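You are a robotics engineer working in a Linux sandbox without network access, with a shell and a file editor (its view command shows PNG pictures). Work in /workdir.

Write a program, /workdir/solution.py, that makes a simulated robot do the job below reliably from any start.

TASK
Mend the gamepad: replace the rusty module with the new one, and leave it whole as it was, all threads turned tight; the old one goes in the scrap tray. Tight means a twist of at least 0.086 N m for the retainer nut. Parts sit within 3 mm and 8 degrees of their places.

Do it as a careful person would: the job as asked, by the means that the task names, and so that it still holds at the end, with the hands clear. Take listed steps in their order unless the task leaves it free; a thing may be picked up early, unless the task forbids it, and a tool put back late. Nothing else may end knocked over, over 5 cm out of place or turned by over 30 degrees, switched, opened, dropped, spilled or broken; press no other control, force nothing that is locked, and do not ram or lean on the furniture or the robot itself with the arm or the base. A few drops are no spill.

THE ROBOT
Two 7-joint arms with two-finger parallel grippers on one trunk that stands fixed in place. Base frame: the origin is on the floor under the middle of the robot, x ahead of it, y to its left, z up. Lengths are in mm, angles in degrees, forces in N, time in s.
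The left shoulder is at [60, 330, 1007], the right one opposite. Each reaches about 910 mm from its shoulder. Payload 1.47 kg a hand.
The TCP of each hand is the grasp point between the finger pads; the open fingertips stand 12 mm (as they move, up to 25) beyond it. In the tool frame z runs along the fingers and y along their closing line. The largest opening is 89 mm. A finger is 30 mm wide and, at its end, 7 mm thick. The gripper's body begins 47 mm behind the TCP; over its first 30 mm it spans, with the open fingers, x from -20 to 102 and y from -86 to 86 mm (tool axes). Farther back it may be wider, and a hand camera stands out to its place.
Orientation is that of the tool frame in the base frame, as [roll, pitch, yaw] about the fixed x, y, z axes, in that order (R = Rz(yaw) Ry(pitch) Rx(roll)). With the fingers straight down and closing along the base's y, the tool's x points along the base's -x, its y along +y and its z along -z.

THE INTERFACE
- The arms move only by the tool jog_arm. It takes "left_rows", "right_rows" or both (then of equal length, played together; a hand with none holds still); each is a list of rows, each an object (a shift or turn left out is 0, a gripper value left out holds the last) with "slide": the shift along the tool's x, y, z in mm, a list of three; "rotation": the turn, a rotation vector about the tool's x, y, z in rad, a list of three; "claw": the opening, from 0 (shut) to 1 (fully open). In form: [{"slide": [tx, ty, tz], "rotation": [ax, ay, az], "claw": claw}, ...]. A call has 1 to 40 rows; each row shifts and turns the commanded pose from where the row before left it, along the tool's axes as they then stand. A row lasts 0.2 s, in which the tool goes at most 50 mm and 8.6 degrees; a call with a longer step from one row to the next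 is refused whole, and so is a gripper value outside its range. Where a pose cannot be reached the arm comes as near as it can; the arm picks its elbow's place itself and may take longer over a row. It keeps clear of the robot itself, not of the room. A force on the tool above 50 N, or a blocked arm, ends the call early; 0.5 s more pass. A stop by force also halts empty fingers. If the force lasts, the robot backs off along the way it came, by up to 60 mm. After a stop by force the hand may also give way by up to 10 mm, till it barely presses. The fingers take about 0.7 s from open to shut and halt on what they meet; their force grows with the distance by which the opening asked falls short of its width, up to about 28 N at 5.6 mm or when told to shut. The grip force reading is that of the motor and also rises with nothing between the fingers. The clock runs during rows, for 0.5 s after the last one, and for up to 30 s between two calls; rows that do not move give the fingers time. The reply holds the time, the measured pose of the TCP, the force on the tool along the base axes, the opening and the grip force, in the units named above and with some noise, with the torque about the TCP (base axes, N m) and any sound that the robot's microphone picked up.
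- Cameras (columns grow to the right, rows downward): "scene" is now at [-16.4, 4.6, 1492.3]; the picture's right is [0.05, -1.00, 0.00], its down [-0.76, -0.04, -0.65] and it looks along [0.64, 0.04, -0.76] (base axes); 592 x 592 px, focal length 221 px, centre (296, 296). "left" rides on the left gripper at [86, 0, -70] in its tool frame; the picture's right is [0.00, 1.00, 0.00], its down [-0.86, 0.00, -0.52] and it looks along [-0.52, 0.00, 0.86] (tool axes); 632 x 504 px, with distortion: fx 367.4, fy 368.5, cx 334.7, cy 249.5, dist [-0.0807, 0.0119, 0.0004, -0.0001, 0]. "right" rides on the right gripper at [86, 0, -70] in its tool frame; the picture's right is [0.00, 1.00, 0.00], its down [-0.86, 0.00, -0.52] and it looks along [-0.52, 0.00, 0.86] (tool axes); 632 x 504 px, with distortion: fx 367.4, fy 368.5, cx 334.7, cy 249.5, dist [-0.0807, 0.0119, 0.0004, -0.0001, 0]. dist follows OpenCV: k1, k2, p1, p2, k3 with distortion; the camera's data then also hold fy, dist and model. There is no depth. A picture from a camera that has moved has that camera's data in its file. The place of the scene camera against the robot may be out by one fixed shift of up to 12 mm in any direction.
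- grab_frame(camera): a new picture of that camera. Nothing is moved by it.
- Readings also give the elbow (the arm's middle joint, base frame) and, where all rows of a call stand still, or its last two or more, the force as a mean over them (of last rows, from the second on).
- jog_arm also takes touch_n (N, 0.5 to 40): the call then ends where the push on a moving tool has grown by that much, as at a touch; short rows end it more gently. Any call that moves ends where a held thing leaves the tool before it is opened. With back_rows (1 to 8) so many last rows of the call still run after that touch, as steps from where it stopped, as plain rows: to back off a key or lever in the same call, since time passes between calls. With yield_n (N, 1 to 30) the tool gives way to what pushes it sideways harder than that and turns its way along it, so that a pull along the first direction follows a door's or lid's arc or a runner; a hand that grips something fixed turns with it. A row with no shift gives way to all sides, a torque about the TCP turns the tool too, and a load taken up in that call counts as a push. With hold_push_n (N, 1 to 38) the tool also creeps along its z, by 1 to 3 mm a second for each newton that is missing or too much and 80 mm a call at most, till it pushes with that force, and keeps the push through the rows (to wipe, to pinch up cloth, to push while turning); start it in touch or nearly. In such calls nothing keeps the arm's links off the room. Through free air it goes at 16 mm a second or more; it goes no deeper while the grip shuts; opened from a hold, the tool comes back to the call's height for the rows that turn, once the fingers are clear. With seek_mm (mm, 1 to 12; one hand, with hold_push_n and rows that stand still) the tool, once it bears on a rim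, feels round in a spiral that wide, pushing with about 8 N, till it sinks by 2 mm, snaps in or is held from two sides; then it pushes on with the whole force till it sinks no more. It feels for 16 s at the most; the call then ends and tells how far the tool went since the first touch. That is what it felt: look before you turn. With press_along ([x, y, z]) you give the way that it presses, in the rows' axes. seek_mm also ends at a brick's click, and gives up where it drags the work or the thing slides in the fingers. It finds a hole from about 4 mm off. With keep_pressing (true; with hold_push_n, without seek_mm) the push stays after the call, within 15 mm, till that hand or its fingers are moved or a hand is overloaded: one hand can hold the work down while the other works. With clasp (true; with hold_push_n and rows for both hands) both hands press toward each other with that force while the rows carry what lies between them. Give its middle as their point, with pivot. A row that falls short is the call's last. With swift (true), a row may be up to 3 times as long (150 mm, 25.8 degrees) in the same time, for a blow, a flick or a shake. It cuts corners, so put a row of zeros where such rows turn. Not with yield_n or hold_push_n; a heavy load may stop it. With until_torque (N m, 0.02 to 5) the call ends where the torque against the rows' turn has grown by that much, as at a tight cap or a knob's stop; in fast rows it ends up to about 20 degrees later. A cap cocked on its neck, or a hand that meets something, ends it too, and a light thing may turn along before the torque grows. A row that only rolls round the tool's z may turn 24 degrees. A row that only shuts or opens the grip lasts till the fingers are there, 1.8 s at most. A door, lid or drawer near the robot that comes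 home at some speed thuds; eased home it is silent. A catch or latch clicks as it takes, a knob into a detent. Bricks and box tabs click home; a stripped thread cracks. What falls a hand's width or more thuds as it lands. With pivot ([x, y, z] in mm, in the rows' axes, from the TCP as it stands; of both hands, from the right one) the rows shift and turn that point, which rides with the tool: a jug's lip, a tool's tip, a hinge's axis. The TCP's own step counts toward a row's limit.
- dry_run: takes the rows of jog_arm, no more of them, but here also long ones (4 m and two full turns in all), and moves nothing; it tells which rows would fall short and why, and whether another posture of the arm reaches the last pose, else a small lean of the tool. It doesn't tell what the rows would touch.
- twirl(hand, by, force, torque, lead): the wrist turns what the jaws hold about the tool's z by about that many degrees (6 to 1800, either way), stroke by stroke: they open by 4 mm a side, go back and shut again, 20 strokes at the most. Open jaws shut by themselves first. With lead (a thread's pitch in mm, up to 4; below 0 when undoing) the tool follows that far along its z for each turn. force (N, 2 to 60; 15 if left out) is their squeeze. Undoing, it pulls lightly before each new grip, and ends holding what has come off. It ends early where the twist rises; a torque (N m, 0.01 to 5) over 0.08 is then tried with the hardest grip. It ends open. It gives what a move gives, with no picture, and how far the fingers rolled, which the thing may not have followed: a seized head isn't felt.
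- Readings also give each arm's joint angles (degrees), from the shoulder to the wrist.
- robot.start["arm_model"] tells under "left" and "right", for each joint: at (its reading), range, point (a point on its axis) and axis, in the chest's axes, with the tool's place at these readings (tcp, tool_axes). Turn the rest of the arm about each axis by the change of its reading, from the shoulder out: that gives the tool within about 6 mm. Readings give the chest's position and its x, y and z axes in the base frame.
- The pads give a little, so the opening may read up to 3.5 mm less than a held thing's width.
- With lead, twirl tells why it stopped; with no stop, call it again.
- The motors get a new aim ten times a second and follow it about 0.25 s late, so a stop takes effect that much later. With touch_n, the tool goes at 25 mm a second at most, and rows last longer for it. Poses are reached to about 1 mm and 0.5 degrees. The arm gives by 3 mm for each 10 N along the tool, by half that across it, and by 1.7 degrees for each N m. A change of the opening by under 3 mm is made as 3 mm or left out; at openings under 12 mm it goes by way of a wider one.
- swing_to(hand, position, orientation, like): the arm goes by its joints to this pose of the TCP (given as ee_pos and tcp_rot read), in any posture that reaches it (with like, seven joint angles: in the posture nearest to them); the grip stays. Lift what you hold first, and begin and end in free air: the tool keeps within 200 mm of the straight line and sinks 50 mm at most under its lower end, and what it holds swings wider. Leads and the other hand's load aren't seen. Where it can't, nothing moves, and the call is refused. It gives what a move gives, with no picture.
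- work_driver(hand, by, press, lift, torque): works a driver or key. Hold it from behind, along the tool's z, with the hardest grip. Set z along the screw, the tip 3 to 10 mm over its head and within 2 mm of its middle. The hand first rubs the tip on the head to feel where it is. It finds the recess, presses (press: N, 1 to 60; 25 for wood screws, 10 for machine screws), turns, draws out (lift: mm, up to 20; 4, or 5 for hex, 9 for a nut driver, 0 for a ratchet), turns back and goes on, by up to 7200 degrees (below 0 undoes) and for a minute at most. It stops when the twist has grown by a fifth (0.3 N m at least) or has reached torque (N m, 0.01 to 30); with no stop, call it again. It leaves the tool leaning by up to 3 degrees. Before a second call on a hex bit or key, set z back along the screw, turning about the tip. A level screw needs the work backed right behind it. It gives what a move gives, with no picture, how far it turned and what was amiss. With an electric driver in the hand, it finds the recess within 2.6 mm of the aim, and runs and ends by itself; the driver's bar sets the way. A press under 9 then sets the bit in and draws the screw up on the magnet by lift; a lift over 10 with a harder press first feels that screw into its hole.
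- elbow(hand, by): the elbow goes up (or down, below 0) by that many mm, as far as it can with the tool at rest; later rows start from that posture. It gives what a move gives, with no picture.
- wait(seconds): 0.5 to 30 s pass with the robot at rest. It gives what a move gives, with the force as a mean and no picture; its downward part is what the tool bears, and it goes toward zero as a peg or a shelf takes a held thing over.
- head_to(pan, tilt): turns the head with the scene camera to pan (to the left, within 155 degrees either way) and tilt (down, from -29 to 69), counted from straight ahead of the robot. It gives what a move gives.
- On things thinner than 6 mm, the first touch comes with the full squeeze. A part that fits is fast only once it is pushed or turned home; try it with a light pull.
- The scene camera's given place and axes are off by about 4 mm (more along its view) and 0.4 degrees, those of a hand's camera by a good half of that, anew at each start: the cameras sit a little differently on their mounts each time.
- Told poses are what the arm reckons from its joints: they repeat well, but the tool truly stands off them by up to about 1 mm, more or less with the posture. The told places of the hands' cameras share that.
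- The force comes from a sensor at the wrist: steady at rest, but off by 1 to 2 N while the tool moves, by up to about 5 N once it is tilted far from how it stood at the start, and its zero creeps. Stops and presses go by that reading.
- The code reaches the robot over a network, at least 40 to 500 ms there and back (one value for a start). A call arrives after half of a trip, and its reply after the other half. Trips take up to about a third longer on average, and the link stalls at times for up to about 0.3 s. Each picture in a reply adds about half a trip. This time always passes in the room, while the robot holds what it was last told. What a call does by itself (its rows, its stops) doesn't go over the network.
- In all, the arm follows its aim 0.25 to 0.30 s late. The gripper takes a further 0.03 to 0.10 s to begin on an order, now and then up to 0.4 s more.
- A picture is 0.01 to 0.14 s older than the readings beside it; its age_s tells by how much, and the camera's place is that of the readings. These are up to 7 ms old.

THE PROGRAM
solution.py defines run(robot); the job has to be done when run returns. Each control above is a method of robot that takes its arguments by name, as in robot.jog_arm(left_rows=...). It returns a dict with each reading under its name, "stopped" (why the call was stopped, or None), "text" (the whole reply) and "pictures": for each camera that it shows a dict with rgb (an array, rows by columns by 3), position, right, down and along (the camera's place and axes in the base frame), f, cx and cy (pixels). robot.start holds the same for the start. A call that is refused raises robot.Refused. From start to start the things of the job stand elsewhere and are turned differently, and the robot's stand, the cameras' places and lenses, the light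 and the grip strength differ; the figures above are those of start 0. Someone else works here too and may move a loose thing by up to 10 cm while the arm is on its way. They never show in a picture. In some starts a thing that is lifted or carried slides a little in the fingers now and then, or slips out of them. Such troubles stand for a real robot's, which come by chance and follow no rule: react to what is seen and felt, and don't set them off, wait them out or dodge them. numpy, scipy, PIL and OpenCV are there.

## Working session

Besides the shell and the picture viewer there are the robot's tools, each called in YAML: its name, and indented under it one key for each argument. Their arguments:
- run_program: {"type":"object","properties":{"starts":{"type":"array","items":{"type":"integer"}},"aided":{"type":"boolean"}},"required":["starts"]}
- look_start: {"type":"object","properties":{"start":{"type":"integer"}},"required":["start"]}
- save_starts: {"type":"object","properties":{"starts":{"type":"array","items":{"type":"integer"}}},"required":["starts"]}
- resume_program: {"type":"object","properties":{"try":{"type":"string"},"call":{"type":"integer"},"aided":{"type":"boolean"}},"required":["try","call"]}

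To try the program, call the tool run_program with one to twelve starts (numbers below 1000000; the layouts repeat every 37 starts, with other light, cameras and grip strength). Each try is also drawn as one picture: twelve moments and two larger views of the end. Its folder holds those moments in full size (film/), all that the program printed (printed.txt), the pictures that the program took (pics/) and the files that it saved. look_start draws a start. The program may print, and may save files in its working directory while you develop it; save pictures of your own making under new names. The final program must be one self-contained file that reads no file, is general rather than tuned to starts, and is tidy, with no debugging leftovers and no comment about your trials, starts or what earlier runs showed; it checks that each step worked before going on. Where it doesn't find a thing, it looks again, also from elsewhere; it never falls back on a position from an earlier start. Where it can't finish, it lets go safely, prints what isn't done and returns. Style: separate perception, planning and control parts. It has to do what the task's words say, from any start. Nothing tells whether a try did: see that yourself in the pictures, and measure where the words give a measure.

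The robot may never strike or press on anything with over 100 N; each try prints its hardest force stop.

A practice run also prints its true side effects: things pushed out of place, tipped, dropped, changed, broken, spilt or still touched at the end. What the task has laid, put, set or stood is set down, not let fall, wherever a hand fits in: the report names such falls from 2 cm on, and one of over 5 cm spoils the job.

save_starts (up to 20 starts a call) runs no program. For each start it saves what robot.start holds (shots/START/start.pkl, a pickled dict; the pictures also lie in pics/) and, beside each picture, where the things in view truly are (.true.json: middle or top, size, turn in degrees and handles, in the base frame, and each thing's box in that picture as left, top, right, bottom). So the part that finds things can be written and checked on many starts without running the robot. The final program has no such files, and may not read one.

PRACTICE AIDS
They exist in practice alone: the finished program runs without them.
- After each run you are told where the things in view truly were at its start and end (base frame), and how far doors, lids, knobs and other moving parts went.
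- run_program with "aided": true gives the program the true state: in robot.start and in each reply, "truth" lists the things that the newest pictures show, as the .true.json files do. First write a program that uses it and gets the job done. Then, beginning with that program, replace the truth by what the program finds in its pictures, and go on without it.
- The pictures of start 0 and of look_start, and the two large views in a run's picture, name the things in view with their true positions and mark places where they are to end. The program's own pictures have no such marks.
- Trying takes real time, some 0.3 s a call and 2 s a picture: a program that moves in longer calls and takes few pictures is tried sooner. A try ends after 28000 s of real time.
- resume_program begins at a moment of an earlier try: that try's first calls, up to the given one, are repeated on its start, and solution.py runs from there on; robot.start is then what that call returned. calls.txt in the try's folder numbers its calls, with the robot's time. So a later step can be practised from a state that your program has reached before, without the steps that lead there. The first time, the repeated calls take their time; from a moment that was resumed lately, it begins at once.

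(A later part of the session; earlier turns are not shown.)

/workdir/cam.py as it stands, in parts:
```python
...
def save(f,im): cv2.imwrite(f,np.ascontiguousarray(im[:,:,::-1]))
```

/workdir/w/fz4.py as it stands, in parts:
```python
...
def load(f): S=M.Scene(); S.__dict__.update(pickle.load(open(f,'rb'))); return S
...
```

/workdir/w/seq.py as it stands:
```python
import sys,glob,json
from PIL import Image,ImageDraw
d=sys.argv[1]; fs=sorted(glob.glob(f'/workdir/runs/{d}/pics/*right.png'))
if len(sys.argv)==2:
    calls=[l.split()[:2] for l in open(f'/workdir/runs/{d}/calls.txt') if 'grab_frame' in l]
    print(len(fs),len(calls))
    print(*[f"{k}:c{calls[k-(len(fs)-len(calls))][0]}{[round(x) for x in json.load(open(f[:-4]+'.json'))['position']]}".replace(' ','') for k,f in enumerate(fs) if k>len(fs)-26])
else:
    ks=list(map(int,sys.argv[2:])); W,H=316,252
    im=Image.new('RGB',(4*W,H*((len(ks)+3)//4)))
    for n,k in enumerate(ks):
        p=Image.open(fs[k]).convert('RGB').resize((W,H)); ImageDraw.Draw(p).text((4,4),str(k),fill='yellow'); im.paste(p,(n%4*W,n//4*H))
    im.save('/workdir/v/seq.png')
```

View /workdir/v/last.png

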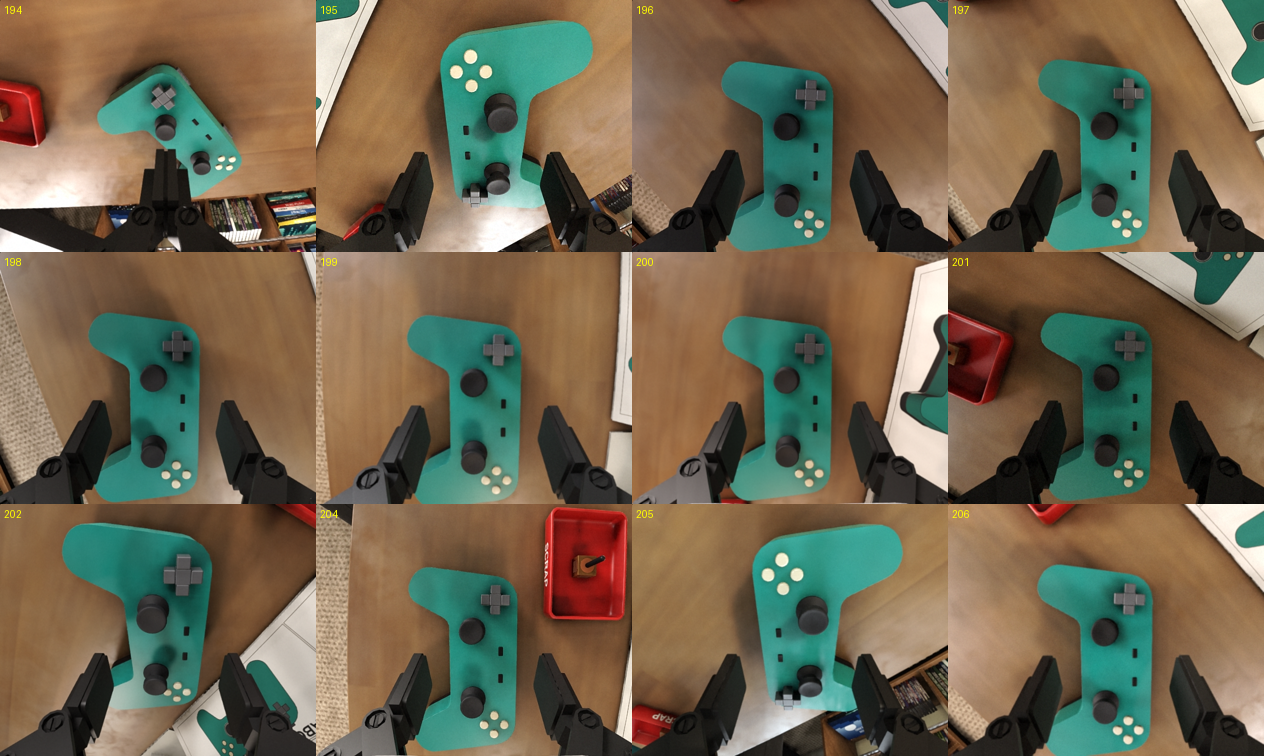

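```bash
cd /workdir && python3 - <<'EOF'
L=[l.split() for l in open('runs/080_start198/calls.txt')]
k=0;out=[]
for l in L:
    if l[-1]=='grab_frame': k+=1
    if 79<=k<=102: out.append(f"{l[0]}@{l[1]}"+(f" PIC{k}\n" if l[-1]=='grab_frame' else '' if l[-1]=='jog_arm' else l[-1]))
print(*out)
EOF
python3 w/seq.py 080_start198 34 36 73 80 86 88 93 95 100 101 43 45
```

```text
559@1045.7 PIC79
 560@1050.4 561@1050.6 PIC80
 562@1053.5 563@1055.3 564@1058.4 565@1061.8 566@1064.5 567@1065.5 568@1066.8 569@1073.7 570@1073.8 PIC81
 571@1076.1 572@1076.2 PIC82
 573@1078.6 574@1078.7 PIC83
 575@1081.0 576@1081.1 PIC84
 577@1083.5 578@1083.6 PIC85
 579@1089.6 580@1089.7 PIC86
 581@1092.6 582@1093.7 583@1094.6 584@1095.6 585@1096.7 586@1099.3 587@1102.5 588@1102.7 PIC87
 589@1104.1 590@1104.2 PIC88
 591@1106.5 592@1106.7 PIC89
 593@1109.0 594@1109.1 PIC90
 595@1111.4 596@1111.5 PIC91
 597@1113.9 598@1114.0 PIC92
 599@1119.7 600@1119.8 PIC93
 601@1122.8 602@1124.0 603@1125.8 604@1126.8 605@1127.9 606@1130.5 607@1134.2 608@1135.3elbow 609@1135.4 PIC94
 610@1136.8 611@1136.9 PIC95
 612@1139.3 613@1139.4 PIC96
 614@1141.7 615@1141.8 PIC97
 616@1144.2 617@1144.3 PIC98
 618@1146.6 619@1146.7 PIC99
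 620@1152.0 621@1152.2 PIC100
 622@1155.1 623@1156.7 624@1158.0 625@1161.0 626@1161.2 PIC101
 627@1162.5 628@1165.4 629@1167.7 630@1168.8 631@1170.0 632@1171.1 633@1171.2 PIC102
 634@1175.0 635@1176.0 636@1177.0 637@1178.1 638@1179.2 639@1180.2 640@1182.0 641@1183.5 642@1184.9 643@1186.4 644@1187.4 645@1192.0
```

View /workdir/v/seq.png

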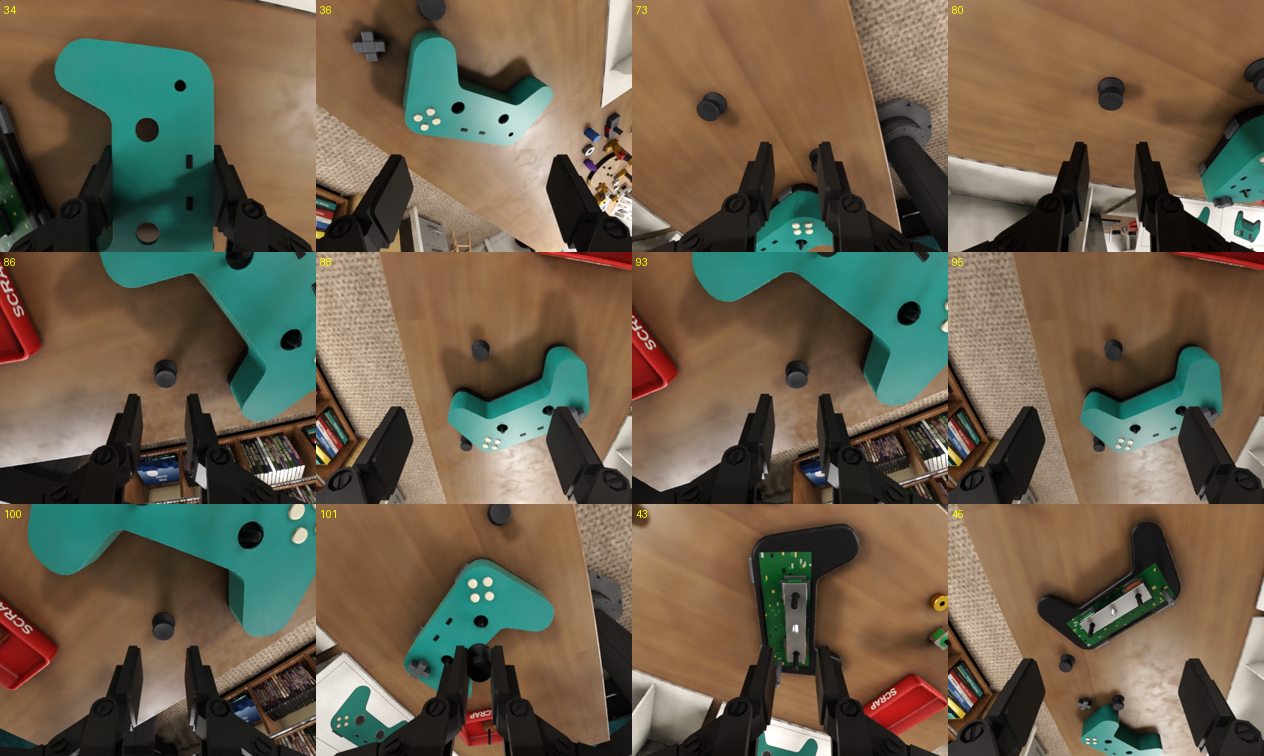

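```bash
cd /workdir && cat > solution.py <<'EOF'
def run(robot):
    r = robot.start
    print({k: r[k] for k in ('t', 'right_ee_pos', 'right_width', 'right_gripper_force', 'right_wrist_force', 'stopped')})
    r = robot.jog_arm(right_rows=[{'slide': [0, 0, -6]}] * 2 + [{}])
    print({k: r[k] for k in ('t', 'right_ee_pos', 'right_width', 'right_gripper_force', 'right_wrist_force', 'stopped')})
EOF
```

```text
(no output)
```

resume_program:
  try: "080_start198"
  call: 582
  aided: false

```text
start 198: the program ran to its end; ended at 1095 s after 1 calls; force stops 0; side effects: none; picture: runs/081_start198/film.png
truly, at the start (base frame, mm): gamepad body middle [684.0, -199.0, 766.0], turned -64.0 degrees; module middle [793.0, -87.0, 750.0], turned -32.0 degrees; top shell middle [684.0, -199.0, 770.0], turned -64.0 degrees; direction cross middle [685.0, -138.0, 791.0], turned -64.0 degrees; thumb cap middle [679.0, -168.0, 795.0], turned -64.0 degrees; thumb cap middle [705.0, -223.0, 795.0], turned -64.0 degrees; scrap tray top [558.0, 63.0, 744.0], turned 37.0 degrees; scrap tray middle [558.0, 63.0, 751.0], turned 37.0 degrees; leaflet middle [727.0, 197.0, 873.0], turned -45.0 degrees
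truly, at the end (base frame, mm): gamepad body middle [652.0, -121.0, 766.0], turned -108.0 degrees; retainer bar middle [662.0, -124.0, 770.0], turned -108.0 degrees; module middle [670.0, -95.0, 774.0], turned 72.0 degrees; module middle [652.0, -153.0, 774.0], turned -108.0 degrees; top shell middle [652.0, -121.0, 770.0], turned -108.0 degrees; direction cross middle [696.0, -78.0, 791.0], turned -107.0 degrees; thumb cap middle [667.0, -244.0, 748.0], turned -72.0 degrees; thumb cap middle [572.0, -108.0, 748.0], turned -95.0 degrees; rusty module middle [559.0, 62.0, 764.0], turned 127.0 degrees; scrap tray top [558.0, 64.0, 744.0], turned 37.0 degrees; scrap tray middle [558.0, 64.0, 751.0], turned 37.0 degrees; leaflet middle [727.0, 197.0, 873.0], turned -45.0 degrees
{'t': 1093.7, 'right_ee_pos': [572.8, -107.6, 771.9], 'right_width': 14.8, 'right_gripper_force': 9.8, 'right_wrist_force': [0.1, 0.6, 0.1], 'stopped': None}
{'t': 1094.6, 'right_ee_pos': [573.1, -107.6, 783.5], 'right_width': 16.8, 'right_gripper_force': 0.0, 'right_wrist_force': [-0.4, 0.0, -0.4], 'stopped': 'stopped in row 2 (right hand): the held thing left the tool; the commanded pose is now the measured one'}
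```

resume_program:
  try: "080_start198"
  call: 603
  aided: false

```text
start 198: the program ran to its end; ended at 1127 s after 1 calls; force stops 0; side effects: gp thumb2 is still touched; picture: runs/082_start198/film.png
truly, at the start (base frame, mm): gamepad body middle [684.0, -199.0, 766.0], turned -64.0 degrees; module middle [793.0, -87.0, 750.0], turned -32.0 degrees; top shell middle [684.0, -199.0, 770.0], turned -64.0 degrees; direction cross middle [685.0, -138.0, 791.0], turned -64.0 degrees; thumb cap middle [679.0, -168.0, 795.0], turned -64.0 degrees; thumb cap middle [705.0, -223.0, 795.0], turned -64.0 degrees; scrap tray top [558.0, 63.0, 744.0], turned 37.0 degrees; scrap tray middle [558.0, 63.0, 751.0], turned 37.0 degrees; leaflet middle [727.0, 197.0, 873.0], turned -45.0 degrees
truly, at the end (base frame, mm): gamepad body middle [652.0, -121.0, 766.0], turned -108.0 degrees; retainer bar middle [662.0, -124.0, 770.0], turned -108.0 degrees; module middle [670.0, -95.0, 774.0], turned 72.0 degrees; module middle [652.0, -153.0, 774.0], turned -108.0 degrees; top shell middle [652.0, -121.0, 770.0], turned -108.0 degrees; thumb cap middle [572.0, -107.0, 772.0], turned -95.0 degrees; rusty module middle [559.0, 62.0, 764.0], turned 127.0 degrees; scrap tray top [558.0, 64.0, 744.0], turned 37.0 degrees; scrap tray middle [558.0, 64.0, 751.0], turned 37.0 degrees; leaflet middle [727.0, 197.0, 873.0], turned -45.0 degrees
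{'t': 1125.8, 'right_ee_pos': [572.7, -107.5, 783.8], 'right_width': 16.4, 'right_gripper_force': 4.2, 'right_wrist_force': [0.3, 0.5, 0.1], 'stopped': None}
{'t': 1127.0, 'right_ee_pos': [572.6, -107.6, 796.0], 'right_width': 16.0, 'right_gripper_force': 4.4, 'right_wrist_force': [0.2, 1.0, -0.4], 'stopped': None}
```

```bash
cd /workdir && cp w/final_079.py solution.py && md5sum solution.py runs/080_start198/solution.py
```

```text
ad8bc79b42aca0fde34573e783cc03b3  solution.py
ad8bc79b42aca0fde34573e783cc03b3  runs/080_start198/solution.py
```

```bash
cd /workdir && cat > w/mis.py <<'EOF'
import sys,glob,json,numpy as np
from PIL import Image,ImageDraw
tiles=[]
for d in sys.argv[1:]:
    fs=sorted(glob.glob(f'/workdir/runs/{d}/pics/*right.png')); T=[]
    for f in fs:
        j=json.load(open(f[:-4]+'.json')); R=np.c_[j['right'],j['down'],j['along']]; T.append(np.array(j['position'])+R@np.array([0,37.3,104.4]))
    hi=[k for k in range(11,len(T)-3) if T[k][2]>935 and T[k+3][2]>935 and T[k+1][2]<900 and T[k+2][2]<900 and 868<T[k-2][2]<885 and T[k-3][2]<935]
    print(d,[(k,T[k-3].round().tolist(),T[k-1].round().tolist()) for k in hi])
    for k in hi:
        for q in (k-3,k+1):
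            p=Image.open(fs[q]).convert('RGB').resize((237,189)); ImageDraw.Draw(p).text((4,4),f'{d[-3:]}:{q}',fill='yellow'); tiles.append(p)
im=Image.new('RGB',(6*237,189*((len(tiles)+5)//6)))
for n,p in enumerate(tiles): im.paste(p,(n%6*237,n//6*189))
im.save('/workdir/v/seq.png')
EOF
python3 w/mis.py 078_start171 079_start185 079_start186 079_start190 079_start192 079_start193 080_start194 080_start204 080_start206
```

```text
078_start171 []
079_start185 [(52, [532.0, 4.0, 817.0], [531.0, 4.0, 878.0])]
079_start186 [(25, [461.0, 45.0, 820.0], [455.0, 54.0, 878.0])]
079_start190 [(44, [484.0, -77.0, 815.0], [567.0, -101.0, 878.0])]
079_start192 [(44, [589.0, -156.0, 816.0], [587.0, -156.0, 877.0])]
079_start193 [(39, [679.0, -206.0, 846.0], [679.0, -205.0, 878.0]), (46, [678.0, -206.0, 845.0], [596.0, -196.0, 878.0])]
080_start194 [(61, [684.0, -332.0, 822.0], [613.0, -165.0, 878.0])]
080_start204 [(58, [701.0, -43.0, 793.0], [670.0, -42.0, 877.0])]
080_start206 [(55, [501.0, 60.0, 816.0], [583.0, 32.0, 878.0]), (77, [608.0, 87.0, 865.0], [532.0, 37.0, 878.0])]
```

View /workdir/v/seq.png

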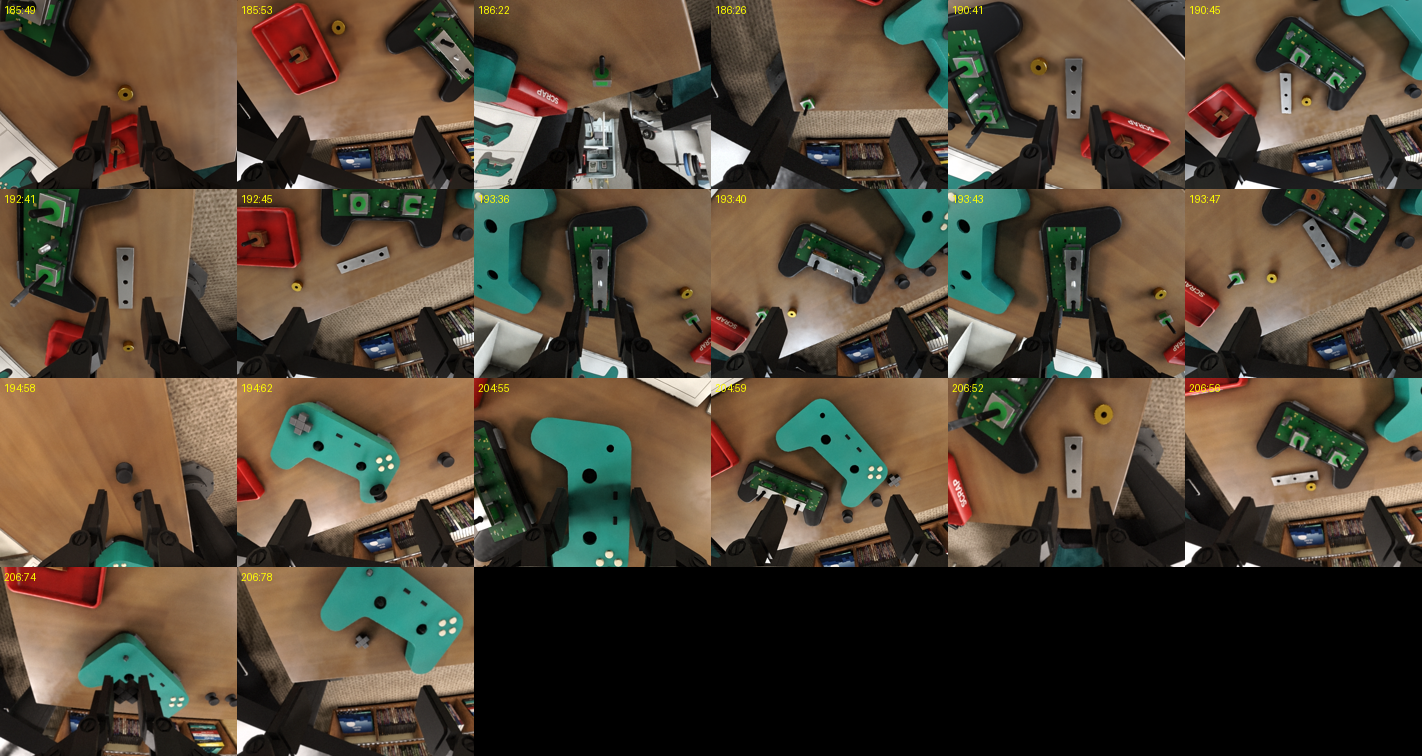

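```bash
cd /workdir && md5sum solution.py runs/079_start182/solution.py runs/080_start206/solution.py && python3 -m py_compile solution.py && echo compiled; grep -nE "LOG|truth|open\(|pickle|traceback|imwrite|\.save\(|np\.load|TODO" solution.py; grep -n "^import\|^from\|print(" solution.py; echo; for d in runs/079_* runs/080_*; do n=$(grep -c Mishap $d/printed.txt); [ $n -gt 0 ] && echo "$d: $(grep Mishap $d/printed.txt | sed 's/Mishap: //' | tr '\n' ' ')"; done; cat runs/079_*/printed.txt runs/080_*/printed.txt | sort | uniq -c
```

```text
ad8bc79b42aca0fde34573e783cc03b3  solution.py
ad8bc79b42aca0fde34573e783cc03b3  runs/079_start182/solution.py
ad8bc79b42aca0fde34573e783cc03b3  runs/080_start206/solution.py
compiled
7:from collections import namedtuple
8:from copy import copy
9:from functools import cached_property, lru_cache, partial
10:from itertools import chain, islice, product
12:import cv2
13:import numpy as np
14:from scipy import ndimage
15:from scipy.optimize import differential_evolution, least_squares
16:from scipy.spatial.transform import Rotation
2144:                print(f'Mishap: {trouble}.')
2153:                print(f'The hands may not be clear: {trouble}.')
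2174:            print(f'Giving up: {trouble}. Not done: {"; ".join(text for text, _ in steps[number:])}.')
2176:    print('The gamepad is mended, and the rusty module lies in the scrap tray.')

runs/079_start185: the fingers missed the nut. 
runs/079_start186: the load slipped out of the fingers. 
runs/079_start190: the load slipped out of the fingers. 
runs/079_start192: the load slipped out of the fingers. 
runs/079_start193: the load slipped out of the fingers. the load slipped out of the fingers. 
runs/080_start194: the load slipped out of the fingers. 
runs/080_start198: the shell did not come to rest on the bench. the load slipped out of the fingers. no grip suits the right cap. the load slipped out of the fingers. the load slipped out of the fingers. 
runs/080_start204: the shell has slid in the fingers. 
runs/080_start206: the load slipped out of the fingers. the cross has slid in the fingers. 
      1 Mishap: no grip suits the right cap.
      1 Mishap: the cross has slid in the fingers.
      1 Mishap: the fingers missed the nut.
     10 Mishap: the load slipped out of the fingers.
      1 Mishap: the shell did not come to rest on the bench.
      1 Mishap: the shell has slid in the fingers.
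     24 The gamepad is mended, and the rusty module lies in the scrap tray.
```

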